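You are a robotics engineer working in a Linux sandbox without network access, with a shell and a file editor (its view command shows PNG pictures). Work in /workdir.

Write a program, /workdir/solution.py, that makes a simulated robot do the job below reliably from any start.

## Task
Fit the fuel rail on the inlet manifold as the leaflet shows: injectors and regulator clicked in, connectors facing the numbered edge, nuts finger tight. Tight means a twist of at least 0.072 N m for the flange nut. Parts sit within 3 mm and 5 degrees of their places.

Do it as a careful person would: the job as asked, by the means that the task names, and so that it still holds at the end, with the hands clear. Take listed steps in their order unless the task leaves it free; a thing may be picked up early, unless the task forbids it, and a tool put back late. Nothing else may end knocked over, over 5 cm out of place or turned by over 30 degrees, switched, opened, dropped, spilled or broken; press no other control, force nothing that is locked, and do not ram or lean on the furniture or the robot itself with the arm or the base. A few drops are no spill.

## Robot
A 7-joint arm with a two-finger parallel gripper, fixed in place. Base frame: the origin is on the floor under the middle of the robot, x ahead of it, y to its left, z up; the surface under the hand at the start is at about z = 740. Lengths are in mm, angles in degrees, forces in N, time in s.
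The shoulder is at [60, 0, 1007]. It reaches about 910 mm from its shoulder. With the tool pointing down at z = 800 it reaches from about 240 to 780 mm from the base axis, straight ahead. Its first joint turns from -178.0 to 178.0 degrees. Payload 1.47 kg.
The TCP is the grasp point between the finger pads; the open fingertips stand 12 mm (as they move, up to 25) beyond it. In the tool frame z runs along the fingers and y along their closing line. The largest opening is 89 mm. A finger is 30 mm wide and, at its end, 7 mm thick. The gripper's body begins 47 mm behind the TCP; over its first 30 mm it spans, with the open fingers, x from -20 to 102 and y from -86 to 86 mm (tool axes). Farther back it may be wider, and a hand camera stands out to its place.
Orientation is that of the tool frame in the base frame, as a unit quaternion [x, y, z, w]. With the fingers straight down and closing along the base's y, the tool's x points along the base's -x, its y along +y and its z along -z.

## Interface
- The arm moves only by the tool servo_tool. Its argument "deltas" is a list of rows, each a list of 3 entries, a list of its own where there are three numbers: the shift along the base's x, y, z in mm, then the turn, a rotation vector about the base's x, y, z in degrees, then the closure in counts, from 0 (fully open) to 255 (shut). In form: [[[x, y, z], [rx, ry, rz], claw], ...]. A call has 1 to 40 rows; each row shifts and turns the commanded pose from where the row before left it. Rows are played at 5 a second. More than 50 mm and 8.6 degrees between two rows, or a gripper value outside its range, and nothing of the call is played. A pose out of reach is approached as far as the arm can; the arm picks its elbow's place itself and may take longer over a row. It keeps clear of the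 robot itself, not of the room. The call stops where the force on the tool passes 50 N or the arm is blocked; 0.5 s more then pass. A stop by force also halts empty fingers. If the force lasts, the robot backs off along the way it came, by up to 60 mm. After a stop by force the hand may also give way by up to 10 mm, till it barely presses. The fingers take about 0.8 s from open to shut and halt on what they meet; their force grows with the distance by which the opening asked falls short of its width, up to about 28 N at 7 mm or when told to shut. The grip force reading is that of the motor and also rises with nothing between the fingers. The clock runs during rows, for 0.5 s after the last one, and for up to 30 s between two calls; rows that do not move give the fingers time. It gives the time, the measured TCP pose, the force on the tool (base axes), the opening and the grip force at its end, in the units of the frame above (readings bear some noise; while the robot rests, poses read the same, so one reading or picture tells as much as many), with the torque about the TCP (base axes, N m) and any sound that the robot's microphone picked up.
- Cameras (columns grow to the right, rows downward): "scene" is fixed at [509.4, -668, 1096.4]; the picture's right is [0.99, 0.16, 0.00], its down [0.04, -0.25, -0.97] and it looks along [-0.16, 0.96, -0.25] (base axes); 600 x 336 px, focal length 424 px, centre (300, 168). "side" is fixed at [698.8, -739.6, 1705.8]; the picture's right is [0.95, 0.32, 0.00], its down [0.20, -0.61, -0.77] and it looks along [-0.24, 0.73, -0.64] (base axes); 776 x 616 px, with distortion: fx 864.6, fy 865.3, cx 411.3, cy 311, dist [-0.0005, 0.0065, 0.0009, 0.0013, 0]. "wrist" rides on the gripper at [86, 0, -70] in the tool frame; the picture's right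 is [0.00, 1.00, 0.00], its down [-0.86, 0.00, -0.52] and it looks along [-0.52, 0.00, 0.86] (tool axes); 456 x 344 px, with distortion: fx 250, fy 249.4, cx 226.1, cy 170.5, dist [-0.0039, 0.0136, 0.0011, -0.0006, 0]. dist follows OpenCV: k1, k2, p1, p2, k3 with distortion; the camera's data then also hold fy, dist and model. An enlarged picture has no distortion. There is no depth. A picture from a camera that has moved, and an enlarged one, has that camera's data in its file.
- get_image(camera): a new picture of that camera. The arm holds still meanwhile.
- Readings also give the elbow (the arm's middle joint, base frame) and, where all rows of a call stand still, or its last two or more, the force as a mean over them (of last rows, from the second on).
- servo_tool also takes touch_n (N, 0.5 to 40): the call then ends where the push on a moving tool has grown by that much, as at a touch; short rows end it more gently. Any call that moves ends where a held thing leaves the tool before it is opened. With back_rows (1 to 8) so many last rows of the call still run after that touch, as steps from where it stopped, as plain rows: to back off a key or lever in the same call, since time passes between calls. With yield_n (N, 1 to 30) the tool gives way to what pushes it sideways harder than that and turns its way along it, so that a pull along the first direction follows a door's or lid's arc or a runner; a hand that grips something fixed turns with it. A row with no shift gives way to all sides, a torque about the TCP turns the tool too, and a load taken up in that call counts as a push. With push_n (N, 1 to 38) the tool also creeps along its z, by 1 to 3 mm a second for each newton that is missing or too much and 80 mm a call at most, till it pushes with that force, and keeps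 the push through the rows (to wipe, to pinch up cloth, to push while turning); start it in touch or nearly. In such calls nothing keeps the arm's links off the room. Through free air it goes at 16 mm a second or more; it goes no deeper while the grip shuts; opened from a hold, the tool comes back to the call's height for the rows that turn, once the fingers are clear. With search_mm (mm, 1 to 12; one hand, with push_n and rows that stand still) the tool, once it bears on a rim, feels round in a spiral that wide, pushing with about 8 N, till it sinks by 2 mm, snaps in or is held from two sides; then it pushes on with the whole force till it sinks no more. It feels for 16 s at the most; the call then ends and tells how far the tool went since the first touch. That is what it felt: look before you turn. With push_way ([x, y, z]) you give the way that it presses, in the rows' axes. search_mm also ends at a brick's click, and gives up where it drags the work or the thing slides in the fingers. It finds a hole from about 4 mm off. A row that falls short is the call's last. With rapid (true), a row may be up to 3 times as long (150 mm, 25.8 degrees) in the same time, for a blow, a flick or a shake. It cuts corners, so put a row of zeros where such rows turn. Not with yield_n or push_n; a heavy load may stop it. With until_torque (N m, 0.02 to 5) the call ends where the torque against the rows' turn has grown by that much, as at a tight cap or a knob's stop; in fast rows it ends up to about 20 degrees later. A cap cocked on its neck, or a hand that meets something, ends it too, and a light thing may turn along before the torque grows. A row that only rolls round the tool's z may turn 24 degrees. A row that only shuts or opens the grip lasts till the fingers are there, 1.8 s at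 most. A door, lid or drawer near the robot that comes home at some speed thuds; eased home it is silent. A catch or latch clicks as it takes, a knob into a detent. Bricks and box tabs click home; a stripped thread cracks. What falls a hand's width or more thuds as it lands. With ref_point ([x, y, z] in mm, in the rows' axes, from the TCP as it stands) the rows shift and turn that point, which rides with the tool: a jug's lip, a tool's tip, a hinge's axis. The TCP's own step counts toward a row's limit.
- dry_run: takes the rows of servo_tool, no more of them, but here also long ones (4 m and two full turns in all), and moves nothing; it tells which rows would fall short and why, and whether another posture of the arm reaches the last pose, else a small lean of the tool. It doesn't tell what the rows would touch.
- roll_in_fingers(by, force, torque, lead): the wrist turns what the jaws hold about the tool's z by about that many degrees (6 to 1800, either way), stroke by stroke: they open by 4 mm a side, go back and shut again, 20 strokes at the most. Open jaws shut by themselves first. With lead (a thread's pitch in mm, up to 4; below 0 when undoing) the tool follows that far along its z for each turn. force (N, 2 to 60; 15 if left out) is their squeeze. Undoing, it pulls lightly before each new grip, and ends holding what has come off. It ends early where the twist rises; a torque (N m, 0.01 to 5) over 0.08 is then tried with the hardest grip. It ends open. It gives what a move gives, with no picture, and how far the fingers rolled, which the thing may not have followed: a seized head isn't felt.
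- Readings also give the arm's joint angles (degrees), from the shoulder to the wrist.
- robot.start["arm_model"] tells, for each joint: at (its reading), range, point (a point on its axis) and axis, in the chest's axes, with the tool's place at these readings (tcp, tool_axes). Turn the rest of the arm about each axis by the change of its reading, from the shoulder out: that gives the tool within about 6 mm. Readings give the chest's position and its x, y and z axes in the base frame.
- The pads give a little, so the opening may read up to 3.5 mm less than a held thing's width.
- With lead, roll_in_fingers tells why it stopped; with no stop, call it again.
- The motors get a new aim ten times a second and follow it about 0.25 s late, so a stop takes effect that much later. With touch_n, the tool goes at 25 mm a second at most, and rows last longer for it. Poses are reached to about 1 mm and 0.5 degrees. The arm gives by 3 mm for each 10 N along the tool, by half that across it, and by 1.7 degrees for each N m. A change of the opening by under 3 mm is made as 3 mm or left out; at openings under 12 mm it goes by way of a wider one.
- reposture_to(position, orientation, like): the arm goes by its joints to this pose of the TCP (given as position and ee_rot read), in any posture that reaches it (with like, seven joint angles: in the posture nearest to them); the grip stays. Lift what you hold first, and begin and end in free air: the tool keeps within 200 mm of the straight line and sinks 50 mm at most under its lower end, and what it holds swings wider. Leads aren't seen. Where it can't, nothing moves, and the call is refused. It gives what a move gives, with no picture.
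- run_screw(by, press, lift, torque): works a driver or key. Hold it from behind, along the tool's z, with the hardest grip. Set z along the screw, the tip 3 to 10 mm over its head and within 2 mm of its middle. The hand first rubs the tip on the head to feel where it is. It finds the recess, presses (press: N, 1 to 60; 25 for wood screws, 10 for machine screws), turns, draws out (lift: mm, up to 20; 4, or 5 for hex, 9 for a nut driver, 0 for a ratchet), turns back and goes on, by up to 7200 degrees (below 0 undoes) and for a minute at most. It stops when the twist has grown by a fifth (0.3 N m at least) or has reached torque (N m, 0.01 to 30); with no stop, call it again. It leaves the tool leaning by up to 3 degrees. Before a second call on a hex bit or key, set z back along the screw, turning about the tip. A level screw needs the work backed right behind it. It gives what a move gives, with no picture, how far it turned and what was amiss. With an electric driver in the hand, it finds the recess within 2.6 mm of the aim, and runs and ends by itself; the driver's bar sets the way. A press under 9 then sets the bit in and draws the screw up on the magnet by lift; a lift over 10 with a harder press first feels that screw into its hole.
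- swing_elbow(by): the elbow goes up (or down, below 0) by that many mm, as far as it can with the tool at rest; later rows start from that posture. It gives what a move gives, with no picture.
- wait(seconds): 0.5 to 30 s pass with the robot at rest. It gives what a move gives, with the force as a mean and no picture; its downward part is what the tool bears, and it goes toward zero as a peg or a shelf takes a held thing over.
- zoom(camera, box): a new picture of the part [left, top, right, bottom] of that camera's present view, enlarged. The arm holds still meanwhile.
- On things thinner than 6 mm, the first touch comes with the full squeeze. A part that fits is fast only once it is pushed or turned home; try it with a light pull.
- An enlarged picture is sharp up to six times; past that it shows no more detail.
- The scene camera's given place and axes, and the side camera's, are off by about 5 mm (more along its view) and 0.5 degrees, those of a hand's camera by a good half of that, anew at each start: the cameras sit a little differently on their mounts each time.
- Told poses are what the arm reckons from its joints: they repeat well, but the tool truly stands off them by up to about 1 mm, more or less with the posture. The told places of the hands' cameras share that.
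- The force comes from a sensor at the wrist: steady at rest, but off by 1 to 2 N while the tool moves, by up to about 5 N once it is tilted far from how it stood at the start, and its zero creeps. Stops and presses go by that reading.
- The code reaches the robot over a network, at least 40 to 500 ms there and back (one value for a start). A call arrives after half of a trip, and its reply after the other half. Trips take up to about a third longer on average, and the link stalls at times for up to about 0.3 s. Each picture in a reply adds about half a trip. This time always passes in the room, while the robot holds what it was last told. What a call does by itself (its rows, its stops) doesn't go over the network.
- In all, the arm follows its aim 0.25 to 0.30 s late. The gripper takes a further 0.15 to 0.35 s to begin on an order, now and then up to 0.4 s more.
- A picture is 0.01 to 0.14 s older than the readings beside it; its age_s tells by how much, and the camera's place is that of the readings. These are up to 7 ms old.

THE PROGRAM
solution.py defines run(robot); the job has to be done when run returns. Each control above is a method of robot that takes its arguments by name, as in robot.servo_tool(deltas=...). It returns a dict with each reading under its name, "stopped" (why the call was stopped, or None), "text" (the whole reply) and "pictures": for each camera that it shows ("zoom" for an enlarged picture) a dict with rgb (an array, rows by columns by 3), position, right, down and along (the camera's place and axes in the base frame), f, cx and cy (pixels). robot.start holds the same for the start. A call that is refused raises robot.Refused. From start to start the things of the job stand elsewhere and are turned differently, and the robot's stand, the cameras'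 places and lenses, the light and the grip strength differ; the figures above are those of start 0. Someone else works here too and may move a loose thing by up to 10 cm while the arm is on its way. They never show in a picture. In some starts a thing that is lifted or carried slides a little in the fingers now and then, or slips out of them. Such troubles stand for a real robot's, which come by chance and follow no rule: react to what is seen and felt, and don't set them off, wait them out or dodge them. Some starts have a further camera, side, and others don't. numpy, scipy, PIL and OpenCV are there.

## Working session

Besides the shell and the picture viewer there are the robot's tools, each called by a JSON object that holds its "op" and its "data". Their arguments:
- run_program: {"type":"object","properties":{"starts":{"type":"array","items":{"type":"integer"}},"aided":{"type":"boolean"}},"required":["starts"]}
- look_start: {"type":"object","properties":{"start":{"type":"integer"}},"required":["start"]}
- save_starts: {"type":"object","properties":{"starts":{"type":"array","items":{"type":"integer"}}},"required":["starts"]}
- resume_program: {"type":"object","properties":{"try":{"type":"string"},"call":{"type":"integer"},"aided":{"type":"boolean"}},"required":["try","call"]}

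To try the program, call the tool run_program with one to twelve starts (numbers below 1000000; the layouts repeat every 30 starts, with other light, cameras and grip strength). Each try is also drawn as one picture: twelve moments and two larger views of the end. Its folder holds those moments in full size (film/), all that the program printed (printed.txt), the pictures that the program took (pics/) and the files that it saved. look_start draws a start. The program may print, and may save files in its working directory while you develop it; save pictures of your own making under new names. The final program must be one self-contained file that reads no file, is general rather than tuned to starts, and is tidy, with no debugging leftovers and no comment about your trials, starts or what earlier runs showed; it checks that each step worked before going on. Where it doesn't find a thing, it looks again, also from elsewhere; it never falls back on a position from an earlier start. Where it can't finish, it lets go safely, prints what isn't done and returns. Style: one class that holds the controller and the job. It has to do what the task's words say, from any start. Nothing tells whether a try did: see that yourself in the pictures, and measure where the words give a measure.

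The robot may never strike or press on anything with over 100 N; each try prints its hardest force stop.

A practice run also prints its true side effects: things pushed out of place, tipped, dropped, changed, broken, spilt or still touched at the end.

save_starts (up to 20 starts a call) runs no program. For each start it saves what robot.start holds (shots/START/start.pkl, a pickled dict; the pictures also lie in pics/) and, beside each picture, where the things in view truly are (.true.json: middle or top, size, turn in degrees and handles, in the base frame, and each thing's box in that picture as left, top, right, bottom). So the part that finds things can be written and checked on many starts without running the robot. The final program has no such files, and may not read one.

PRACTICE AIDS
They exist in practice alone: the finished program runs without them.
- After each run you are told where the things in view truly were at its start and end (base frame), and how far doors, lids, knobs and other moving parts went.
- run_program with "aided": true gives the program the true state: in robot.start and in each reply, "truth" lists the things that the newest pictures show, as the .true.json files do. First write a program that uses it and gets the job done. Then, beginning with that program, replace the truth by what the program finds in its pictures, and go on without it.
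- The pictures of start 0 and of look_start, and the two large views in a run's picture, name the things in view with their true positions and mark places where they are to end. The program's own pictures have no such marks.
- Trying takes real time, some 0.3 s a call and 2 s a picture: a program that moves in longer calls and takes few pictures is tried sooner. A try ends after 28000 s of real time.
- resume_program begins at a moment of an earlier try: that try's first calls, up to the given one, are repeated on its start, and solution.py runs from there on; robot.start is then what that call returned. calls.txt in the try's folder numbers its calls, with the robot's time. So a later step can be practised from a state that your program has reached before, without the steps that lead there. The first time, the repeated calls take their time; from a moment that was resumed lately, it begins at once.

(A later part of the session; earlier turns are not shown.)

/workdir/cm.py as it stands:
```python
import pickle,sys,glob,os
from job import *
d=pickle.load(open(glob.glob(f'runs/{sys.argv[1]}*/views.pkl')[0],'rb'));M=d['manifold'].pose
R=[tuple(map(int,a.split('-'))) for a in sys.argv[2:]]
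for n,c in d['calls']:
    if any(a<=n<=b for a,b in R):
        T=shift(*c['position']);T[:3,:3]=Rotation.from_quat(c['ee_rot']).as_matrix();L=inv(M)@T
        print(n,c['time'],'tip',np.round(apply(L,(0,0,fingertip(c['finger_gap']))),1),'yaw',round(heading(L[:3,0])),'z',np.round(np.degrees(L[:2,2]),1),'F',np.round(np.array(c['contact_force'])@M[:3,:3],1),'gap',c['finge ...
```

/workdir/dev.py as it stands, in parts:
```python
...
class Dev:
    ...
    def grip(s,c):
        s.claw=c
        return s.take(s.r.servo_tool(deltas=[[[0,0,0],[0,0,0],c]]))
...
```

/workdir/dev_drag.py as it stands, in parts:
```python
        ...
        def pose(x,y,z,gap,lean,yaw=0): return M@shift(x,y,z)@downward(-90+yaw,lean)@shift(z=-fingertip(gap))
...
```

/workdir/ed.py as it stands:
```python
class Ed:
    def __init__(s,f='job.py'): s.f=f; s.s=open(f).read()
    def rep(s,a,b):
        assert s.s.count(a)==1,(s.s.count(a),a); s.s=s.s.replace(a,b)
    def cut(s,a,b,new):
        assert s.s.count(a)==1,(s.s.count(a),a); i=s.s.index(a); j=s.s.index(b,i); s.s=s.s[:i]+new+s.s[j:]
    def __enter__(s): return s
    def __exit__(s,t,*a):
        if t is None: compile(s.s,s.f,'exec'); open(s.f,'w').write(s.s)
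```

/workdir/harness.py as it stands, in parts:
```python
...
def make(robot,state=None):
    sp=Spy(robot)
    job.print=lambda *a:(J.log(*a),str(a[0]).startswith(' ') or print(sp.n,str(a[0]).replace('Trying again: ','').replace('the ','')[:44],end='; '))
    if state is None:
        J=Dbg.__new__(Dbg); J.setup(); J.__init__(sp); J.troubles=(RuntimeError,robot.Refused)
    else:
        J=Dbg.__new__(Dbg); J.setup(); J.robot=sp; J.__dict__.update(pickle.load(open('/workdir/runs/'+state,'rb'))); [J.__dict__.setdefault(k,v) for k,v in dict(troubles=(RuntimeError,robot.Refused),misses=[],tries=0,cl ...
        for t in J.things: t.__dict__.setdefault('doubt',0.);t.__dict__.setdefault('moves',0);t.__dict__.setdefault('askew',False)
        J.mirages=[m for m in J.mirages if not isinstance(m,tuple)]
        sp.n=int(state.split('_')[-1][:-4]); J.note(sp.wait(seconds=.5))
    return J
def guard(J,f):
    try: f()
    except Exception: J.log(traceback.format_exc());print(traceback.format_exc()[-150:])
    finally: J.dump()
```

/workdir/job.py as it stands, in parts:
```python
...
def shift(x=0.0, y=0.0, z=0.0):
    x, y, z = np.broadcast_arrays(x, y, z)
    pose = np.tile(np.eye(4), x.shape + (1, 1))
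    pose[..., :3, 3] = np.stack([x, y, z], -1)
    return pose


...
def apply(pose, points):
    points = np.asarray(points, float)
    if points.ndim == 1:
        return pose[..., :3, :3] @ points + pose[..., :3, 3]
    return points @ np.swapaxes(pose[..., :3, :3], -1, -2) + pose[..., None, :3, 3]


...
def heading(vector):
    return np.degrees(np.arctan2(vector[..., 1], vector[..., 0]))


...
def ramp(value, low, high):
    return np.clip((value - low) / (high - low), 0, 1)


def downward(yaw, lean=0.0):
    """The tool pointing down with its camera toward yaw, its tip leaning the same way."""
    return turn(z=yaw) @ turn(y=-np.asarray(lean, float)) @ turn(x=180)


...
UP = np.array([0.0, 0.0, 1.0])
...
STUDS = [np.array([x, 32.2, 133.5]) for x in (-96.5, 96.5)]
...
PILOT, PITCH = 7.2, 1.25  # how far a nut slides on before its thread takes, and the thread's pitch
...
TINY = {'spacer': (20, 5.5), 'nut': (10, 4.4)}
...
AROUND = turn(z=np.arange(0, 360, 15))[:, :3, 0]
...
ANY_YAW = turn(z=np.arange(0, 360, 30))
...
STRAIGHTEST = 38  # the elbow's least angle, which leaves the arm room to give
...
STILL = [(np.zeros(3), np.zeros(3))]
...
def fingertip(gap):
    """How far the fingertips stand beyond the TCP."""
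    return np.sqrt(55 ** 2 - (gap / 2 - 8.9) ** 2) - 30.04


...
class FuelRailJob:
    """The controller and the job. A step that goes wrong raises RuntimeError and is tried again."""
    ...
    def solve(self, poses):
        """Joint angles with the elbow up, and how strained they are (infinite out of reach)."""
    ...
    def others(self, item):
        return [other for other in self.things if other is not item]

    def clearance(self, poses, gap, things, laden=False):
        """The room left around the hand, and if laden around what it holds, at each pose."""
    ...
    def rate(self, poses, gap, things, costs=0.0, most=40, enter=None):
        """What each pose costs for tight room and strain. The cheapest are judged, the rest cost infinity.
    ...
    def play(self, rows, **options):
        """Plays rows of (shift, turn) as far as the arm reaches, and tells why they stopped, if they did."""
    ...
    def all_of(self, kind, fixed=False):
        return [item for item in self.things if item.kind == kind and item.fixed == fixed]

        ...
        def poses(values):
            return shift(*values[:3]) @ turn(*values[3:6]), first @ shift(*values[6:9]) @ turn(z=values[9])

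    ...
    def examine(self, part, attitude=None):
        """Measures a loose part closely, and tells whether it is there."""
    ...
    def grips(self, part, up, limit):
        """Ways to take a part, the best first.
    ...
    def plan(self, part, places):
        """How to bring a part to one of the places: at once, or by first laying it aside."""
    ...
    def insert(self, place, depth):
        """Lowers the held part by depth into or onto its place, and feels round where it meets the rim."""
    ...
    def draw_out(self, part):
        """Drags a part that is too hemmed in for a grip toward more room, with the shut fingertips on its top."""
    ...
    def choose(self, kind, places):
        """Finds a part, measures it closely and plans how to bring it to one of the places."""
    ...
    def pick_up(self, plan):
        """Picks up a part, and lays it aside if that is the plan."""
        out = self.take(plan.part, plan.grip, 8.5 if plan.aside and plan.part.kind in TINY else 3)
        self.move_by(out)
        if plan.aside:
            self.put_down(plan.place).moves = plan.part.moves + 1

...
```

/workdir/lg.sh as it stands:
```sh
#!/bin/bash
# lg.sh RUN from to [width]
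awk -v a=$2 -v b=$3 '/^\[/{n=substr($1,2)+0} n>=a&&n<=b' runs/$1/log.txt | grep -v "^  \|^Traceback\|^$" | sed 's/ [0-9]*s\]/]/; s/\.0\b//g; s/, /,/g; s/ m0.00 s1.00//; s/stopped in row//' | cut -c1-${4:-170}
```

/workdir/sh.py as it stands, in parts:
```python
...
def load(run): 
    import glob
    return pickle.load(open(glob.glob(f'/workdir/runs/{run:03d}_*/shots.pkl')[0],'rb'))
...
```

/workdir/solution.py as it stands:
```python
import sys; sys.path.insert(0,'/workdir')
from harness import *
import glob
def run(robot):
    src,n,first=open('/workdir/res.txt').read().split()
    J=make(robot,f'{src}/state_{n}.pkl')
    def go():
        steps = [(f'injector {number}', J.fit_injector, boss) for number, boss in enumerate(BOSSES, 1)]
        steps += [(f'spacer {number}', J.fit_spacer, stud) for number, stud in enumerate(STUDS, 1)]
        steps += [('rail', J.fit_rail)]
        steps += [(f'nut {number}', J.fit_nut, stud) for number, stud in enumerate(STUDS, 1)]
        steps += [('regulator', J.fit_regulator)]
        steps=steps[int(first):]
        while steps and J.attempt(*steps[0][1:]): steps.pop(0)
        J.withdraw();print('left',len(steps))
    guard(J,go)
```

```bash
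cd /workdir && cat > e6.py <<'EOF'
from ed import Ed
with Ed() as e:
    e.rep('''        openings = ((30, 0), (20, 3)) if part.askew else ((14, 0), (7, 5))
''','''        openings = ((30, 0), (20, 3)) if part.askew else ((14, 0), (7, 5))
        sidesteps = (0, -5, 5, -9, 9, -12, 12) + (-14, 14, -15.5, 15.5, -17, 17) * (part.kind in TINY)
''')
    e.rep('''                    [0] if upright else (0, -5, 5, -9, 9, -12, 12), (2.7''','''                    [0] if upright else sidesteps, (2.7''')
    e.rep('''                             + 10 * ramp(np.minimum(depth, 15 - abs(across)), 7, 2) + depth / 20)
''','''                             + 10 * ramp(np.minimum(depth, 15 - abs(across)), 7, 2) + depth / 20
                             + 30 * ramp(abs(across), 12, 17))
''')
EOF
python3 e6.py && cat > t_draw6.py <<'EOF'
import pickle,sys,time
from job import *
J=FuelRailJob.__new__(FuelRailJob); J.__dict__.update(pickle.load(open('runs/054_start169/state_478.pkl','rb')))
M=J.manifold.pose;part,=J.all_of('nut')
for x,y in [(92,142),(92,143),(92,143.7),(92,144.4),(92,145.2),(92,146),(91,147),(91,148),(91,150),(91,155),(96,160)]:
    part.pose=M@shift(x,y,0);t=time.time()
    p=J.plan(part,shift(*apply(M,STUDS[1])-PILOT*UP)@ANY_YAW)
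    L=p and inv(M)@p.grip.tool
    print((x,y),'plan',p and (round(p.cost),p.aside,round(p.grip.cost),p.grip.gap,apply(L,(0,0,fingertip(13.8))).round(1),np.degrees(L[:2,2]).round(),J.clearance(p.grip.tool[None],p.grip.gap,J.others(part)).round(1)),round(time.time()-t,1))
EOF
python3 t_draw6.py
```

```text
(92, 142) plan None 6.2
(92, 143) plan None 6.9
(92, 143.7) plan None 7.2
(92, 144.4) plan (89, True, 81, 27.8, array([ 92. , 161.2,   4.3]), array([-0., -4.]), array([0.7])) 7.4
(92, 145.2) plan (88, True, 79, 27.8, array([ 92. , 162. ,   4.3]), array([-0., -4.]), array([1.4])) 7.5
(92, 146) plan (85, True, 71, 27.8, array([ 92. , 161.3,   4.4]), array([-0., -4.]), array([0.8])) 6.6
(91, 147) plan (84, True, 69, 27.8, array([ 91. , 162.3,   4.4]), array([-0., -4.]), array([1.7])) 6.3
(91, 148) plan (77, True, 57, 27.8, array([ 91. , 161.8,   3.3]), array([-0., -4.]), array([0.8])) 6.4
(91, 150) plan (70, True, 43, 27.8, array([ 91. , 161.8,   3.5]), array([-0., -4.]), array([0.8])) 7.2
(91, 155) plan (72, True, 46, 27.8, array([ 91. , 167. ,   5.5]), array([0., 0.]), array([0.9])) 6.4
(96, 160) plan (63, True, 28, 27.8, array([ 96. , 172. ,   4.3]), array([0., 0.]), array([5.4])) 5.4
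```

```bash
cd /workdir && cat > e7.py <<'EOF'
from ed import Ed
with Ed() as e:
    e.rep('''        sidesteps = (0, -5, 5, -9, 9, -12, 12) + (-14, 14, -15.5, 15.5, -17, 17) * (part.kind in TINY)
''','')
    e.rep('''    def grips(self, part, up, limit):
''','''    def grips(self, part, up, limit, sidesteps=(0, -5, 5, -9, 9, -12, 12)):
''')
    e.rep('''        up: the direction that is to point up where it is put. limit: how far the tool may lean from that.
''','''        up: the direction that is to point up where it is put. limit: how far the tool may lean from that.
        A nut or spacer that the pads cannot get round is taken with their very edges.
''')
    e.rep('''        return sorted(choices, key=lambda grip: grip.cost)
''','''        if not choices and not upright and part.kind in TINY and 0 in sidesteps:
            return self.grips(part, up, limit, (-14, 14, -15.5, 15.5, -17, 17))
        return sorted(choices, key=lambda grip: grip.cost)
''')
EOF
python3 e7.py && /usr/bin/time -v python3 t_draw6.py 2>&1 | egrep "plan|Maximum res"; free -m | head -2
```

```text
               total        used        free      shared  buff/cache   available
Mem:            3984         370        3539          13         331        3613
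```

{"op": "resume_program", "data": {"try": "runs/054_start169", "call": 478, "aided": true}}

```text
start 169: the program ran to its end; ended at 3839 s after 773 calls; force stops 0; side effects: none; picture: runs/057_start169/film.png
truly, at the start (base frame, mm): fuel rail middle [396.0, 230.0, 762.0], turned 145.0 degrees; rail spacer middle [625.0, 23.0, 750.0], turned 154.0 degrees; rail spacer middle [628.0, 148.0, 750.0], turned -146.0 degrees; fuel injector middle [77.0, 523.0, 750.0], turned -90.0 degrees; fuel injector middle [91.0, 665.0, 750.0], turned 118.0 degrees; fuel injector middle [109.0, 430.0, 750.0], turned -65.0 degrees; fuel injector middle [228.0, 503.0, 750.0], turned 65.0 degrees; pressure regulator middle [739.0, 311.0, 761.0], turned -44.0 degrees; flange nut middle [658.0, 214.0, 745.0], turned -103.0 degrees; flange nut middle [606.0, 406.0, 745.0], turned -69.0 degrees
truly, at the end (base frame, mm): fuel rail middle [440.0, 389.0, 850.0], turned -45.0 degrees; rail spacer middle [530.0, 323.0, 843.0], turned -174.0 degrees; rail spacer middle [394.0, 459.0, 843.0], turned -113.0 degrees; fuel injector middle [468.0, 329.0, 806.0], turned -45.0 degrees; fuel injector middle [400.0, 397.0, 806.0], turned -45.0 degrees; fuel injector middle [332.0, 465.0, 806.0], turned -44.0 degrees; fuel injector middle [535.0, 261.0, 806.0], turned -46.0 degrees; pressure regulator middle [739.0, 311.0, 761.0], turned -44.0 degrees; flange nut middle [394.0, 459.0, 864.0], turned -94.0 degrees; regulator block middle [762.0, 241.0, 751.0], turned -70.0 degrees
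498 fingers missed nut.; 546 no nut can be taken.; 603 no nut can be taken.; 665 no nut can be taken.; 731 no nut can be taken.; 803 no nut can be taken.; 874 no nut can be taken.; 947 no nut can be taken.; 1020 no nut can be taken.; 1099 no nut can be taken.; 1177 no nut can be taken.; 1247 no nut can be taken.; left 2
real 2474 calls 1251 pics 282 cpu 1528
```

```bash
cd /workdir; ./lg.sh 057_start169 0 610 170; python3 cm.py 057 492-500
```

```text
[479] >> fit_nut [96.5,32.2,133.5]
[484] nut_on None
[486] find_ring [-0.2,0.1,0]
[491] examine True nut@[606.1,405.1,745] ax[0,0,1] yaw0 T[-0.1,0.9,0] y-69 t0
[491] choose cost 89.2 aside True
[498] Trying again: the fingers missed the nut.
[519] survey inj1 reg0 reg1 nut2 spa269(23) spa129(27) spa570(31)
[519] >> fit_nut [96.5,32.2,133.5]
[524] nut_on None
[526] find_ring [-0.1,0.1,0]
[531] examine True nut@[601.4,401.9,745] ax[0,0,1] yaw0 T[0.6,0.1,0] y-65 t0
[531] draw_out ([601.4,401.9,745],[46.9,35.7,-7.3,84.4,5.1,60.1,1.7])
[536] examine False spacer@[231.7,245,750] ax[0,0,1] yaw0 T[162.3,214,93] y-113 t0
[541] examine False spacer@[351.7,581,750] ax[0,0,1] yaw0 T[42.3,-122,93] y-113 t0
[546] examine False spacer@[699.7,-221.5,750] ax[0,0,1] yaw0 T[-305.7,680.5,93] y-113 t0
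[546] Trying again: no nut can be taken.
[569] survey inj0 reg1 reg1 spa107(18) spa128(23) spa269(29) spa72(35) spa551(36)
[569] >> fit_nut [96.5,32.2,133.5]
[574] nut_on None
[576] find_ring [-0.1,0,0]
[581] examine True nut@[601.4,401.9,745] ax[0,0,1] yaw0 T[0.6,0.1,0] y-65 t0
[581] draw_out ([601.4,401.9,745],[47.5,35.7,-8.2,83.5,5.3,61.5,1.5])
[586] examine False spacer@[570.7,201.5,750] ax[0,0,1] yaw0 T[-176.7,257.5,93] y-113 t0
[591] examine False spacer@[189.7,284,750] ax[0,0,1] yaw0 T[204.3,175,93] y-113 t0
[598] examine False spacer@[465.7,458,750] ax[0,0,1] yaw0 T[-71.7,1,93] y-113 t0
[603] examine False spacer@[683.2,-206.5,750] ax[0,0,1] yaw0 T[-289.2,665.5,93] y-113 t0
[603] Trying again: no nut can be taken.
492 1271.3 tip [ 22.1 109.8 148.2] yaw 81 z [ 0.1 -0.1] F [-0.  -0.   0.2] gap 28.3 J347 [9, 75, 9]    
493 1278.9 tip [ 92.4 161.3  45.9] yaw -90 z [-0.1 -4.1] F [ 0.2  0.1 -0.2] gap 28.3 J347 [-18, 39, 167]    
494 1280.7 tip [ 91.4 161.3  26.7] yaw -90 z [-0.1 -4.1] F [-0.2  0.1 -0. ] gap 28.3 J347 [-18, 41, 167]    
495 1283.2 tip [ 92.2 161.8   4.8] yaw -90 z [-0.1 -4.1] F [0.2 0.1 0.2] gap 28.3 J347 [-17, 41, 167]    
496 1284.8 tip [ 92.2 161.9   5.4] yaw -90 z [-0.1 -4.1] F [0.1 0.1 0.3] gap 0.0 J347 [-17, 41, 167]    
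497 1286.2 tip [ 92.2 161.8   4.9] yaw -90 z [-0.1 -4.1] F [0.1 0.  0.3] gap 27.9 J347 [-17, 41, 167]    
498 1289.0 tip [ 91.9 162.3  46.6] yaw -90 z [-0.1 -4.1] F [-0.1  0.1 -0.3] gap 27.9 J347 [-17, 38, 167]    
499 1290.5 tip [ 91.9 162.3  46.3] yaw -90 z [-0.1 -4.1] F [-0.1  0.2 -0.2] gap 27.9 J347 [-17, 38, 167]    
500 1293.3 tip [ 91.9 161.8  85.7] yaw -90 z [-0.1 -4.1] F [ 0.3  0.1 -0.2] gap 27.9 J347 [-17, 31, 168]    
```

```bash
cd /workdir && cat > e8.py <<'EOF'
from ed import Ed
with Ed() as e:
    e.rep('''    def grips(self, part, up, limit, sidesteps=(0, -5, 5, -9, 9, -12, 12)):
''','''    def grips(self, part, up, limit):
''')
    e.rep('''        A nut or spacer that the pads cannot get round is taken with their very edges.
''','')
    e.rep('''        if not choices and not upright and part.kind in TINY and 0 in sidesteps:
            return self.grips(part, up, limit, (-14, 14, -15.5, 15.5, -17, 17))
''','')
    e.rep('''[0] if upright else sidesteps, (2.7''','''[0] if upright else (0, -5, 5, -9, 9, -12, 12), (2.7''')
    e.rep(''' + depth / 20
                             + 30 * ramp(abs(across), 12, 17))
''',''' + depth / 20)
''')
EOF
python3 e8.py && cp job.py job_v10b.py && cat > e9.py <<'EOF'
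from ed import Ed
with Ed() as e:
    e.rep('''    def solve(self, poses):
''','''    def solve(self, poses, straightest=STRAIGHTEST):
''')
    e.rep('''(STRAIGHTEST < elbow)''','''(straightest < elbow)''')
    e.rep('''        yaw, lean, across = np.array(list(product(range(0, 360, 15), range(-8, 9, 2), range(-18, 19, 2)))).T
        starts = top @ downward(heading(self.manifold.pose[:3, 0]) + yaw, lean) @ shift(across) @ inv(tip)
        costs = self.rate(starts, 0, others, abs(lean) / 2 + abs(across) / 4 + 20 * ramp(abs(across), 13, 20), 40, 'straight')
        start = starts[costs.argmin()]
        ends = shift(*(apply(start @ tip, (0, 0, 0)) + 20 * AROUND).T) @ downward(heading(start[:3, 0])) @ inv(tip)
        gains = self.room(ends[:, :3, 3] + 45 * UP, 25, others) - self.rate(ends, 0, others) / 2
''','''        yaw, lean, across = np.array(list(product(range(0, 360, 30), range(-8, 9), range(-19, 20)))).T
        starts = top @ downward(heading(self.manifold.pose[:3, 0]) + yaw, lean) @ shift(across) @ inv(tip)
        room = np.min([self.clearance(shift(z=rise) @ starts, 0, others) for rise in (0, 20, 42)], axis=0)
        costs = abs(lean) / 2 + abs(across) / 4 + 50 * ramp(abs(across), 12, 19) + 6 * ramp(room, 5, 0.5)
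        costs += np.where(room > 0.5, self.solve(shift(z=42) @ starts, STRAIGHTEST - 9)[1], np.inf)
        start = starts[costs.argmin()]
        level = shift(*apply(start @ tip, (0, 0, 0))) @ downward(heading(start[:3, 0]))
        ends = level @ shift([20, -20, 12, -12, 0, 0], [0, 0, 0, 0, 15, -15]) @ inv(tip)
        gains = self.room(ends[:, :3, 3] + 45 * UP, 25, others) - self.rate(ends, 0, others) / 2
''')
EOF
python3 e9.py && cat > t_draw7.py <<'EOF'
import pickle,sys,time
from job import *
class Stop(Exception): pass
class T(FuelRailJob):
    def spread(s,g):
        import sys; L=sys._getframe(1).f_locals; M=s.manifold.pose; i=L['costs'].argmin()
        e=L['ends'][L['gains'].argmax()]
        print('lean',L['lean'][i],'across',L['across'][i],'room',L['room'][i].round(1),'tip',apply(inv(M)@L['start']@L['tip'],(0,0,0)).round(1),'->',apply(inv(M)@e@L['tip'],(0,0,0)).round(1),'J4',s.solve(np.array([shift(z=42)@L['start'],L['start'],e]))[0][:,3].round(),end=' ');raise Stop
J=T.__new__(T); J.__dict__.update(pickle.load(open('runs/054_start169/state_478.pkl','rb')))
M=J.manifold.pose;part,=J.all_of('nut')
for x,y in [(92,139),(92,142),(92,143.7),(92,144.4),(92,145.2),(91,147),(91,149),(0,140)]:
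    part.pose=M@shift(x,y,0);t=time.time();print((x,y),end=' ')
    try: J.draw_out(part)
    except Stop: pass
    print(round(time.time()-t,1))
EOF
python3 t_draw7.py
cat > dev_res2.py <<'EOF'
import sys; sys.path.insert(0,'/workdir')
from harness import *
def run(robot):
    src,n,first=open('/workdir/res.txt').read().split()
    J=make(robot,f'{src}/state_{n}.pkl')
    def go():
        J.things=[t for t in J.things if t.doubt<10]
        places=shift(*apply(J.manifold.pose,STUDS[1])-PILOT*UP)@ANY_YAW
        plan=J.choose('nut',places); J.pick_up(plan)
    guard(J,go)
EOF
cp dev_res2.py solution.py
```

```text
(92, 139) lean 6 across -18 room 1.2 tip [ 92.  156.9   8.1] -> [ 92.  176.9   8.1] J4 [31. 36. 46.] 8.7
(92, 142) lean 6 across -14 room 0.6 tip [ 92.  155.9   8.5] -> [ 92.  175.9   8.5] J4 [33. 37. 47.] 7.1
(92, 143.7) lean 6 across -12 room 0.5 tip [ 92.  155.6   8.7] -> [ 92.  175.6   8.7] J4 [33. 38. 47.] 8.0
(92, 144.4) lean 6 across -12 room 1.1 tip [ 92.  156.3   8.7] -> [ 92.  176.3   8.7] J4 [32. 37. 46.] 6.8
(92, 145.2) lean 5 across -12 room 0.6 tip [ 92.  157.2   9. ] -> [ 92.  177.2   9. ] J4 [39. 42. 46.] 7.4
(91, 147) lean 4 across -12 room 0.9 tip [ 91.  159.    9.2] -> [ 91.  171.    9.2] J4 [42. 45. 51.] 7.9
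(91, 149) lean 3 across -12 room 1.3 tip [ 91.  161.    9.4] -> [ 91.  173.    9.4] J4 [45. 47. 49.] 7.6
(0, 140) 7.3
```

{"op": "resume_program", "data": {"try": "runs/054_start169", "call": 478, "aided": true}}

```text
start 169: the program ran to its end; ended at 1496 s after 59 calls; force stops 0; side effects: none; picture: runs/058_start169/film.png
truly, at the start (base frame, mm): fuel rail middle [396.0, 230.0, 762.0], turned 145.0 degrees; rail spacer middle [625.0, 23.0, 750.0], turned 154.0 degrees; rail spacer middle [628.0, 148.0, 750.0], turned -146.0 degrees; fuel injector middle [77.0, 523.0, 750.0], turned -90.0 degrees; fuel injector middle [91.0, 665.0, 750.0], turned 118.0 degrees; fuel injector middle [109.0, 430.0, 750.0], turned -65.0 degrees; fuel injector middle [228.0, 503.0, 750.0], turned 65.0 degrees; pressure regulator middle [739.0, 311.0, 761.0], turned -44.0 degrees; flange nut middle [658.0, 214.0, 745.0], turned -103.0 degrees; flange nut middle [606.0, 406.0, 745.0], turned -69.0 degrees
truly, at the end (base frame, mm): fuel rail middle [440.0, 389.0, 850.0], turned -45.0 degrees; fuel injector middle [468.0, 329.0, 806.0], turned -45.0 degrees; fuel injector middle [400.0, 397.0, 806.0], turned -45.0 degrees; fuel injector middle [332.0, 465.0, 806.0], turned -44.0 degrees; fuel injector middle [535.0, 261.0, 806.0], turned -46.0 degrees; flange nut middle [394.0, 459.0, 864.0], turned -94.0 degrees; flange nut middle [554.0, 71.0, 745.0], turned 121.0 degrees; regulator block middle [762.0, 241.0, 751.0], turned -70.0 degrees
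real 154 calls 537 pics 8 cpu 64
```

```bash
cd /workdir; ./lg.sh 058_start169 0 910 170; python3 cm.py 058 485-492
```

```text
[484] examine True nut@[606.1,405.2,745] ax[0,0,1] yaw0 T[-0.1,0.8,0] y-69 t0
[490] draw_out ([616,415,745],[42.3,65.6,-13.6,42.7,12.6,73.1,167.8])
[496] examine True nut@[609.2,408.2,746.6] ax[0.74,0.67,0] yaw42 T[-0.2,0.8,-0.6] y-49 t90
[504] draw_out ([615.5,414.5,746.6],[48.3,65.5,-29.1,44.4,27.4,75.2,162.7])
[510] examine True nut@[607.9,408.1,746.6] ax[0.74,0.67,0] yaw42 T[0.1,0.9,-0.6] y-48 t90
[518] draw_out ([618.8,419,746.6],[43.7,67.6,-19.1,38.2,18.2,76.1,167])
[524] examine True nut@[613.3,415.2,745] ax[0,-0,-1] yaw0 T[-0.3,0.8,0] y-15 t180
[524] choose cost 85 aside True
[531] take nut gap 14.8 w 16.4 cost 155.4 z [0,-0,-1] err [-0.3,0.3,0.4]
[537] put_down [-0.9,-0.1,0.1]
485 1267.3 tip [148.4  91.4 149.3] yaw 82 z [-0.1 -0.4] F [-0.1  0.1  0. ] gap 0.0 J347 [14, 74, -1]    
486 1275.4 tip [ 91.2 156.8  49.7] yaw -90 z [-0.2 -6. ] F [ 0.1  0.3 -0.3] gap 0.0 J347 [-13, 30, 169]    
487 1282.0 tip [ 91.3 156.8   9.6] yaw -90 z [ 0.1 -6.4] F [-0.1  0.1  0.3] gap 0.0 J347 [-13, 33, 169]   stopped in row 29: the force on  
488 1284.8 tip [ 91.5 157.8   9.6] yaw -90 z [ 0.1 -6.1] F [-0.9  0.1  3.8] gap 0.0 J347 [-13, 33, 169]    
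489 1289.7 tip [ 91.7 176.8   0.2] yaw -90 z [ 0.2 -0.3] F [-0.1 -0.9  3.2] gap 0.0 J347 [-13, 45, 168]    
490 1292.5 tip [ 92.  176.6  40.9] yaw -90 z [ 0.2 -0.4] F [ 0.1  0.1 -0.2] gap 0.0 J347 [-14, 43, 168]    
491 1298.1 tip [ 91.9 176.7  53. ] yaw -90 z [ 0.2 -0.4] F [ 0.1  0.1 -0.2] gap 88.8 J347 [-14, 43, 168]    
492 1308.2 tip [141.8 117.2 184.5] yaw 95 z [-7.8  9. ] F [0.2 0.9 0.6] gap 88.8 J347 [-4, 76, -27]    
```

```bash
cd /workdir && cut -c1-150 runs/049_start169/log.txt; grep -n "draw_out\|examine\|take\|Trying" runs/053_start169/log.txt | cut -c1-150 | head -20; python3 cm.py 053 488-530 | grep "gap 0.0" | cut -c1-130
```

```text
[384 901s] examine True nut@[605.9, 405.1, 745.0] ax[0.0, 0.0, 1.0] yaw0.0 m0.00 s1.00 T[0.1, 0.9, 0.0] y-69 t0
[384 901s] ([91.3, 145.2, 4.9], -69.0, 0)
[387 914s] above [91.8, 157.3, 19.8] [-0.1, 0.2, 0.2] None []
[388 918s] touch [91.8, 158.0, 9.9] [0.2, 2.1, 0.3] stopped in row 13: the force on the tool changed by as much as was asked; the commanded pose now l
[389 921s] dragged [91.0, 170.5, 9.8] [0.2, -0.9, 2.6] None []
[390 924s] up [92.1, 168.5, 53.5] [-0.1, 0.3, 0.2] None []
[395 936s] examine True nut@[611.5, 411.2, 745.0] ax[0.0, 0.0, 1.0] yaw0.0 m0.00 s1.00 T[0.5, 0.8, 0.0] y-69 t0
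[395 936s] ([91.3, 153.7, 4.9], -69.0, 0)
2:[384 901s] examine True nut@[606.1, 405.1, 745.0] ax[0.0, 0.0, 1.0] yaw0.0 m0.00 s1.00 T[-0.1, 0.9, 0.0] y-69 t0
3:[389 914s] examine True rail@[405.4, 241.6, 761.5] ax[0.0, 0.0, 1.0] yaw145.4 m0.76 s0.83 T[-0.2, 1.6, 0.5] y145 t0
5:[394 925s] take rail gap 22.8 w 22 cost 5.1 z [-0.0, -0.0, -1.0] err [-0.0, 0.4, 0.1]
10:[425 991s] examine True nut@[658.1, 213.3, 745.0] ax[0.0, 0.0, 1.0] yaw0.0 m0.00 s1.00 T[-0.1, 0.7, 0.0] y-103 t0
12:[430 1001s] take nut gap 14.8 w 13.8 cost 6.7 z [0.0, 0.0, -1.0] err [0.4, 0.7, -0.2]
21:[498 1272s] examine True nut@[606.1, 405.1, 745.0] ax[0.0, 0.0, 1.0] yaw0.0 m0.00 s1.00 T[-0.1, 0.9, 0.0] y-69 t0
22:[505 1304s] draw_out ([608.8, 419.1, 745.0], [47.2, 62.5, -21.5, 48.5, 19.9, 72.1, 165.6])
23:[512 1323s] examine True nut@[605.8, 404.6, 745.0] ax[0.0, 0.0, 1.0] yaw0.0 m0.00 s1.00 T[0.2, 0.4, 0.0] y-72 t0
24:[516 1345s] Trying again: the fingertips did not come onto the nut.
29:[555 1423s] examine True nut@[605.7, 404.6, 745.0] ax[0.0, 0.0, 1.0] yaw0.0 m0.00 s1.00 T[0.3, 0.4, 0.0] y-72 t0
30:[561 1452s] draw_out ([618.2, 411.2, 745.0], [45.5, 63.4, -21.6, 46.5, 20.2, 73.0, 164.2])
31:[568 1471s] examine True nut@[619.7, 412.1, 745.0] ax[0.0, 0.0, 1.0] yaw0.0 m0.00 s1.00 T[0.3, 0.9, 0.0] y-72 t0
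33:[574 1492s] take nut gap 14.8 w 13.8 cost 24.4 z [0.0, 0.0, -1.0] err [-1.4, -0.5, 0.4]
35:[585 1521s] examine True nut@[554.3, 70.7, 745.0] ax[0.0, 0.0, 1.0] yaw0.0 m0.00 s1.00 T[0.7, 0.3, 0.0] y78 t0
37:[590 1531s] take nut gap 14.8 w 13.8 cost 8.9 z [0.0, 0.0, -1.0] err [-0.5, 0.6, 0.4]
45:[647 1785s] examine True regulator@[738.8, 310.1, 760.9] ax[0.72, -0.7, 0.0] yaw-134.2 m0.79 s0.83 T[0.2, 0.9, 0.1] y-44 t90
47:[652 1802s] take regulator gap 41.2 w 42 cost 5.2 z [0.12, 0.13, -0.98] err [-0.0, 0.0, 0.4]
49:[662 1827s] examine True regulator@[508.4, 113.9, 761.0] ax[-0.5, 0.86, 0.0] yaw30.3 m0.00 s0.82 T[0.6, 0.1, 0.0] y31 t90
51:[667 1841s] take regulator gap 41.6 w 42 cost 7.7 z [0.36, -0.57, -0.74] err [-0.4, -0.2, 0.4]
53:[684 1882s] take regulator gap 41.6 w 42 cost 0.5 z [-0.0, 0.0, -1.0] err [0.8, -0.1, 0.5]
499 1277.3 tip [149.4 166.7 130.6] yaw 127 z [-8.7 11.9] F [-0.2  0.6  0.3] gap 0.0 J347 [16, 66, -53]    
500 1286.2 tip [ 91.6 155.7 129.2] yaw -90 z [-0.1 -0.8] F [-0.2 -0.1  0.1] gap 0.0 J347 [-23, 48, 165]    
501 1287.7 tip [ 92.1 152.1  51.3] yaw -90 z [-0.1 -6. ] F [ 0.1 -0.1 -0. ] gap 0.0 J347 [-22, 38, 166]    
502 1288.8 tip [ 92.  152.3  51.8] yaw -90 z [-0.1 -5.9] F [ 0.1 -0.1 -0.1] gap 0.0 J347 [-22, 38, 166]    
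503 1295.5 tip [ 91.8 152.6  11.7] yaw -90 z [-0.2 -6.1] F [0.6 2.5 0.1] gap 0.0 J347 [-21, 40, 166]   stopped in row 29: the forc
504 1301.2 tip [ 82.3 170.7   8.4] yaw -90 z [ 0.1 -0.3] F [-0.1  0.2  2.1] gap 0.0 J347 [-21, 50, 165]    
505 1304.0 tip [ 81.5 170.9  49.5] yaw -90 z [ 0.1 -0.3] F [-0.1  0.1 -0.1] gap 0.0 J347 [-22, 48, 166]    
513 1328.4 tip [ 65.6  78.7 134.2] yaw 127 z [-9.1 11.8] F [-0.4  0.9  0.4] gap 0.0 J347 [23, 102, -49]    
514 1337.2 tip [ 91.5 156.  129.7] yaw -90 z [-0.1 -0.8] F [-0.   0.1  0.5] gap 0.0 J347 [-19, 48, 166]    
515 1338.8 tip [ 91.8 152.3  51.1] yaw -90 z [-0.3 -5.9] F [-0.1  0.1 -0.3] gap 0.0 J347 [-18, 39, 167]    
516 1345.4 tip [ 91.8 152.4  12.4] yaw -90 z [ 0.  -6.2] F [-0.1  0.6  0. ] gap 0.0 J347 [-18, 40, 167]   stopped in row 29: the f
517 1347.0 tip [ 91.8 152.1  12.5] yaw -90 z [-0.  -6.3] F [ 0.4  2.6 -0.2] gap 0.0 J347 [-18, 40, 167]    
```

```bash
cd /workdir && cat > e10.py <<'EOF'
from ed import Ed
with Ed() as e:
    e.rep('''        self.play(STILL * 10, push_n=4, push_way=[0, 0, -1], yield_n=1.5)
''','')
    e.rep('''* 20 + STILL, push_n=4, push_way=[0, 0, -1])''','''* 20 + STILL, push_n=2, push_way=[0, 0, -1])''')
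EOF
python3 e10.py; cat > dev_res2.py <<'EOF'
import sys; sys.path.insert(0,'/workdir')
from harness import *
def run(robot):
    src,n,first=open('/workdir/res.txt').read().split()
    J=make(robot,f'{src}/state_{n}.pkl')
    def go():
        J.things=[t for t in J.things if t.doubt<10]
        part,=J.all_of('nut')
        J.examine(part); J.draw_out(part); J.examine(part)
    guard(J,go)
EOF
cp dev_res2.py solution.py
```

```text
(no output)
```

{"op": "resume_program", "data": {"try": "runs/054_start169", "call": 478, "aided": true}}

```text
start 169: the program ran to its end; ended at 1301 s after 17 calls; force stops 0; side effects: none; picture: runs/059_start169/film.png
truly, at the start (base frame, mm): fuel rail middle [396.0, 230.0, 762.0], turned 145.0 degrees; rail spacer middle [625.0, 23.0, 750.0], turned 154.0 degrees; rail spacer middle [628.0, 148.0, 750.0], turned -146.0 degrees; fuel injector middle [77.0, 523.0, 750.0], turned -90.0 degrees; fuel injector middle [91.0, 665.0, 750.0], turned 118.0 degrees; fuel injector middle [109.0, 430.0, 750.0], turned -65.0 degrees; fuel injector middle [228.0, 503.0, 750.0], turned 65.0 degrees; pressure regulator middle [739.0, 311.0, 761.0], turned -44.0 degrees; flange nut middle [658.0, 214.0, 745.0], turned -103.0 degrees; flange nut middle [606.0, 406.0, 745.0], turned -69.0 degrees
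truly, at the end (base frame, mm): fuel rail middle [440.0, 389.0, 850.0], turned -45.0 degrees; rail spacer middle [530.0, 323.0, 843.0], turned -174.0 degrees; fuel injector middle [468.0, 329.0, 806.0], turned -45.0 degrees; fuel injector middle [400.0, 397.0, 806.0], turned -45.0 degrees; fuel injector middle [332.0, 465.0, 806.0], turned -44.0 degrees; fuel injector middle [535.0, 261.0, 806.0], turned -46.0 degrees; pressure regulator middle [739.0, 311.0, 761.0], turned -44.0 degrees; flange nut middle [394.0, 459.0, 864.0], turned -94.0 degrees; flange nut middle [606.0, 406.0, 745.0], turned -71.0 degrees; fuel rail leaflet middle [589.0, 621.0, 873.0], turned -44.0 degrees; regulator block middle [762.0, 241.0, 751.0], turned -70.0 degrees; injector block middle [194.0, 593.0, 751.0], turned -24.0 degrees
real 30 calls 495 pics 4 cpu 10
```

```bash
cd /workdir; ./lg.sh 059_start169 0 910 170; python3 cm.py 059 485-490
```

```text
[484] examine True nut@[606.1,405.1,745] ax[0,0,1] yaw0 T[-0.1,0.9,0] y-69 t0
[489] draw_out ([616,415,745],[45.9,66.1,-23.2,42.3,21.7,75,165])
[495] examine True nut@[605.5,404.9,745] ax[0,0,1] yaw0 T[0.5,1.1,0] y-71 t0
485 1261.4 tip [148.7  92.  149.3] yaw 81 z [ 0.3 -0.3] F [-0.  -0.   0.1] gap 0.0 J347 [14, 74, 0]    
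486 1269.6 tip [ 92.1 156.6  50. ] yaw -90 z [-0.2 -6. ] F [0.1 0.1 0. ] gap 0.0 J347 [-13, 30, 169]    
487 1276.3 tip [ 91.8 156.2   9.8] yaw -90 z [ 0.2 -6.4] F [0.1 0.1 0.6] gap 0.0 J347 [-23, 34, 166]   stopped in row 30: the force on  
488 1281.3 tip [ 91.9 175.4   5. ] yaw -90 z [ 0.1 -0.6] F [-0.1  0.1  0.1] gap 0.0 J347 [-23, 44, 164]    
489 1284.1 tip [ 91.7 175.9  48.4] yaw -90 z [ 0.1 -0.4] F [ 0.2 -0.1 -0.2] gap 0.0 J347 [-23, 42, 165]    
490 1286.1 tip [ 91.8 175.9  60.3] yaw -90 z [ 0.1 -0.6] F [ 0.1  0.  -0.2] gap 88.8 J347 [-23, 42, 165]    
```

```bash
cd /workdir && cat > e11.py <<'EOF'
from ed import Ed
with Ed() as e:
    e.rep('''        if abs(self.tool[2, 3] - start[2, 3]) > 4:
''','''        self.play(STILL * 10, push_n=4, push_way=[0, 0, -1], yield_n=1.5)
        if abs(self.tool[2, 3] - start[2, 3]) > 4:
''')
    e.rep('''* 20 + STILL, push_n=2, push_way=[0, 0, -1])''','''* 20 + STILL, push_n=4, push_way=[0, 0, -1])''')
    e.rep('''STRAIGHTEST = 38  # the elbow's least angle, which leaves the arm room to give
''','''BENT, STRETCHED = 38, 26  # the elbow's least angle: so that the arm can give, and as a last resort
''')
    e.rep('''    def solve(self, poses, straightest=STRAIGHTEST):
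''','''    def solve(self, poses, straightest=BENT):
''')
    e.rep('''self.solve(shift(z=42) @ starts, STRAIGHTEST - 9)''','''self.solve(shift(z=42) @ starts, STRETCHED + 3)''')
    e.rep('''within = np.isfinite(self.solve(poses)[1])''','''within = np.isfinite(self.solve(poses, STRETCHED if aslant else BENT)[1])''')
    e.rep('''costs=0.0, most=40, enter=None):''','''costs=0.0, most=40, enter=None, straightest=BENT):''')
    e.rep('''joints, strain = self.solve(poses[batch])''','''joints, strain = self.solve(poses[batch], straightest)''')
    e.rep('''moves=0, askew=False)''','''moves=0, askew=False, remote=False)''')
    e.rep('''        openings = ((30, 0), (20, 3)) if part.askew else ((14, 0), (7, 5))
''','''        openings = ((30, 0), (20, 3)) if part.askew else ((14, 0), (7, 5))
        sidesteps = (0, -5, 5, -9, 9, -12, 12) + (-13, 13, -14, 14) * part.remote
''')
    e.rep('''[0] if upright else (0, -5, 5, -9, 9, -12, 12), (2.7''','''[0] if upright else sidesteps, (2.7''')
    e.rep('''                rated = self.rate(tools, width + spare, self.others(part), costs + extra, 200, 'aslant')
''','''                rated = self.rate(tools, width + spare, self.others(part), costs + extra, 200, 'aslant',
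                                  STRETCHED if part.remote else BENT)
''')
    e.rep('''                plan = self.plan(part, places) if part.kind == kind else None
                if plan:
                    return plan
''','''                for part.remote in (False, True) if part.kind == kind else ():
                    plan = self.plan(part, places)
                    if plan:
                        return plan
''')
EOF
python3 e11.py && sed -i "s/t.__dict__.setdefault('askew',False)/t.__dict__.setdefault('askew',False);t.__dict__.setdefault('remote',False)/" harness.py && cat > t_draw6.py <<'EOF'
import pickle,sys,time
from job import *
J=FuelRailJob.__new__(FuelRailJob); J.__dict__.update(pickle.load(open('runs/054_start169/state_478.pkl','rb')))
M=J.manifold.pose;part,=J.all_of('nut')
for x,y in [(92,142),(92,143),(92,143.7),(92,144.4),(92,145.2),(92,146),(91,147),(91,148),(91,150)]:
    part.pose=M@shift(x,y,0);t=time.time()
    for part.remote in (False,True):
        p=J.plan(part,shift(*apply(M,STUDS[1])-PILOT*UP)@ANY_YAW)
        if p: break
    L=p and inv(M)@p.grip.tool
    print((x,y),part.remote,p and (round(p.cost),p.aside,round(p.grip.cost),p.grip.gap,apply(L,(0,0,fingertip(13.8))).round(1),np.degrees(L[:2,2]).round(),J.clearance(p.grip.tool[None],p.grip.gap,J.others(part)).round(1),J.solve(p.grip.tool[None])[0][0,3].round()),round(time.time()-t,1))
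EOF
python3 t_draw6.py
```

```text
(92, 142) True None 10.5
(92, 143) True None 9.7
(92, 143.7) True None 11.4
(92, 144.4) True None 11.6
(92, 145.2) True None 13.4
(92, 146) True None 11.2
(91, 147) True None 11.9
(91, 148) True (71, True, 44, 27.8, array([ 91. , 161.8,   3.3]), array([-0., -4.]), array([0.8]), np.float64(42.0)) 11.4
(91, 150) False (70, True, 42, 27.8, array([ 91. , 161.8,   3.5]), array([-0., -4.]), array([0.8]), np.float64(42.0)) 4.5
```

```bash
cd /workdir && cp job_v10b.py job.py && python3 e9.py && cat > e12.py <<'EOF'
from ed import Ed
with Ed() as e:
    e.rep('''50 * ramp(abs(across), 12, 19) + 6 * ramp(room, 5, 0.5)''','''60 * ramp(abs(across), 9, 19) + 6 * ramp(room, 5, 0)''')
    e.rep('''np.where(room > 0.5, self.solve(shift(z=42)''','''np.where(room > -0.3, self.solve(shift(z=42)''')
EOF
python3 e12.py; python3 t_draw7.py | sed -n 3,6p
```

```text
(92, 143.7) lean 6 across -11 room -0.2 tip [ 92.  154.6   8.9] -> [ 92.  174.6   8.9] J4 [35. 39. 48.] 6.8
(92, 144.4) lean 6 across -11 room 0.3 tip [ 92.  155.3   8.9] -> [ 92.  175.3   8.9] J4 [34. 38. 47.] 8.0
(92, 145.2) lean 6 across -10 room 0.3 tip [ 92.  155.1   9. ] -> [ 92.  175.1   9. ] J4 [34. 38. 47.] 6.2
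(91, 147) lean 5 across -9 room -0.2 tip [ 91.  156.    9.2] -> [ 91.  176.    9.2] J4 [40. 43. 47.] 7.1
```

{"op": "resume_program", "data": {"try": "runs/054_start169", "call": 478, "aided": true}}

```text
start 169: the program ran to its end; ended at 1304 s after 19 calls; force stops 0; side effects: none; picture: runs/060_start169/film.png
truly, at the start (base frame, mm): fuel rail middle [396.0, 230.0, 762.0], turned 145.0 degrees; rail spacer middle [625.0, 23.0, 750.0], turned 154.0 degrees; rail spacer middle [628.0, 148.0, 750.0], turned -146.0 degrees; fuel injector middle [77.0, 523.0, 750.0], turned -90.0 degrees; fuel injector middle [91.0, 665.0, 750.0], turned 118.0 degrees; fuel injector middle [109.0, 430.0, 750.0], turned -65.0 degrees; fuel injector middle [228.0, 503.0, 750.0], turned 65.0 degrees; pressure regulator middle [739.0, 311.0, 761.0], turned -44.0 degrees; flange nut middle [658.0, 214.0, 745.0], turned -103.0 degrees; flange nut middle [606.0, 406.0, 745.0], turned -69.0 degrees
truly, at the end (base frame, mm): fuel rail middle [440.0, 389.0, 850.0], turned -45.0 degrees; rail spacer middle [530.0, 323.0, 843.0], turned -174.0 degrees; fuel injector middle [468.0, 329.0, 806.0], turned -45.0 degrees; fuel injector middle [400.0, 397.0, 806.0], turned -45.0 degrees; fuel injector middle [332.0, 465.0, 806.0], turned -44.0 degrees; fuel injector middle [535.0, 261.0, 806.0], turned -46.0 degrees; pressure regulator middle [739.0, 311.0, 761.0], turned -44.0 degrees; flange nut middle [394.0, 459.0, 864.0], turned -94.0 degrees; flange nut middle [618.0, 417.0, 745.0], turned -69.0 degrees; fuel rail leaflet middle [589.0, 621.0, 873.0], turned -44.0 degrees; regulator block middle [762.0, 241.0, 751.0], turned -70.0 degrees; injector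 block middle [194.0, 593.0, 751.0], turned -24.0 degrees
real 31 calls 497 pics 4 cpu 9
```

```bash
cd /workdir; ./lg.sh 060_start169 0 910 170; python3 cm.py 060 485-490
```

```text
[484] examine True nut@[606.1,405.1,745] ax[0,0,1] yaw0 T[-0.1,0.9,0] y-69 t0
[490] draw_out ([616,415,745],[42.4,63.5,-13.6,45.1,12.9,72.8,167.4])
[497] examine True nut@[618,416.6,745] ax[0,0,1] yaw0 T[0,0.4,0] y-69 t0
485 1261.2 tip [148.2  92.5 148.6] yaw 81 z [-0.1 -0.4] F [-0.1  0.2  0.1] gap 0.0 J347 [14, 74, -1]    
486 1269.4 tip [ 92.1 154.1  49.1] yaw -90 z [-0.1 -6. ] F [-0.   0.1 -0.1] gap 0.0 J347 [-14, 36, 168]    
487 1275.9 tip [ 91.9 154.5  10.2] yaw -90 z [-0.2 -6.1] F [0.4 0.9 0.3] gap 0.0 J347 [-13, 38, 168]   stopped in row 29: the force on  
488 1278.7 tip [ 91.8 155.5   9.7] yaw -90 z [-0.2 -5.9] F [-0.4  0.2  3.8] gap 0.0 J347 [-13, 38, 168]    
489 1283.7 tip [ 92.5 174.3  10.2] yaw -90 z [-0.3 -0.2] F [ 0.2 -0.9  4.1] gap 0.0 J347 [-13, 47, 167]    
490 1286.4 tip [ 92.2 173.8  50.3] yaw -90 z [-0.3 -0.2] F [0.1 0.1 0. ] gap 0.0 J347 [-14, 45, 167]    
```

```bash
cd /workdir; cp job.py job_v10c.py; cat > dev_res2.py <<'EOF'
import sys; sys.path.insert(0,'/workdir')
from harness import *
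def run(robot):
    src,n,first=open('/workdir/res.txt').read().split()
    J=make(robot,f'{src}/state_{n}.pkl')
    def go():
        J.things=[t for t in J.things if t.doubt<10]
        places=shift(*apply(J.manifold.pose,STUDS[1])-PILOT*UP)@ANY_YAW
        J.robot.wait(seconds=1+time.time()%3)
        plan=J.choose('nut',places); J.pick_up(plan)
    guard(J,go)
EOF
cp dev_res2.py solution.py
```

```text
(no output)
```

{"op": "resume_program", "data": {"try": "runs/054_start169", "call": 478, "aided": true}}

```text
start 169: the program ran to its end; ended at 1436 s after 47 calls; force stops 0; side effects: none; picture: runs/061_start169/film.png
truly, at the start (base frame, mm): fuel rail middle [396.0, 230.0, 762.0], turned 145.0 degrees; rail spacer middle [625.0, 23.0, 750.0], turned 154.0 degrees; rail spacer middle [628.0, 148.0, 750.0], turned -146.0 degrees; fuel injector middle [77.0, 523.0, 750.0], turned -90.0 degrees; fuel injector middle [91.0, 665.0, 750.0], turned 118.0 degrees; fuel injector middle [109.0, 430.0, 750.0], turned -65.0 degrees; fuel injector middle [228.0, 503.0, 750.0], turned 65.0 degrees; pressure regulator middle [739.0, 311.0, 761.0], turned -44.0 degrees; flange nut middle [658.0, 214.0, 745.0], turned -103.0 degrees; flange nut middle [606.0, 406.0, 745.0], turned -69.0 degrees
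truly, at the end (base frame, mm): fuel rail middle [440.0, 389.0, 850.0], turned -45.0 degrees; fuel injector middle [468.0, 329.0, 806.0], turned -45.0 degrees; fuel injector middle [400.0, 397.0, 806.0], turned -45.0 degrees; fuel injector middle [332.0, 465.0, 806.0], turned -44.0 degrees; fuel injector middle [535.0, 261.0, 806.0], turned -46.0 degrees; flange nut middle [394.0, 459.0, 864.0], turned -94.0 degrees; flange nut middle [555.0, 71.0, 746.0], turned 46.0 degrees; regulator block middle [762.0, 241.0, 751.0], turned -70.0 degrees
real 118 calls 525 pics 6 cpu 46
```

{"op": "resume_program", "data": {"try": "runs/054_start169", "call": 478, "aided": true}}

```text
start 169: the program ran to its end; ended at 1435 s after 47 calls; force stops 0; side effects: none; picture: runs/062_start169/film.png
truly, at the start (base frame, mm): fuel rail middle [396.0, 230.0, 762.0], turned 145.0 degrees; rail spacer middle [625.0, 23.0, 750.0], turned 154.0 degrees; rail spacer middle [628.0, 148.0, 750.0], turned -146.0 degrees; fuel injector middle [77.0, 523.0, 750.0], turned -90.0 degrees; fuel injector middle [91.0, 665.0, 750.0], turned 118.0 degrees; fuel injector middle [109.0, 430.0, 750.0], turned -65.0 degrees; fuel injector middle [228.0, 503.0, 750.0], turned 65.0 degrees; pressure regulator middle [739.0, 311.0, 761.0], turned -44.0 degrees; flange nut middle [658.0, 214.0, 745.0], turned -103.0 degrees; flange nut middle [606.0, 406.0, 745.0], turned -69.0 degrees
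truly, at the end (base frame, mm): 
real 118 calls 525 pics 6 cpu 46
```

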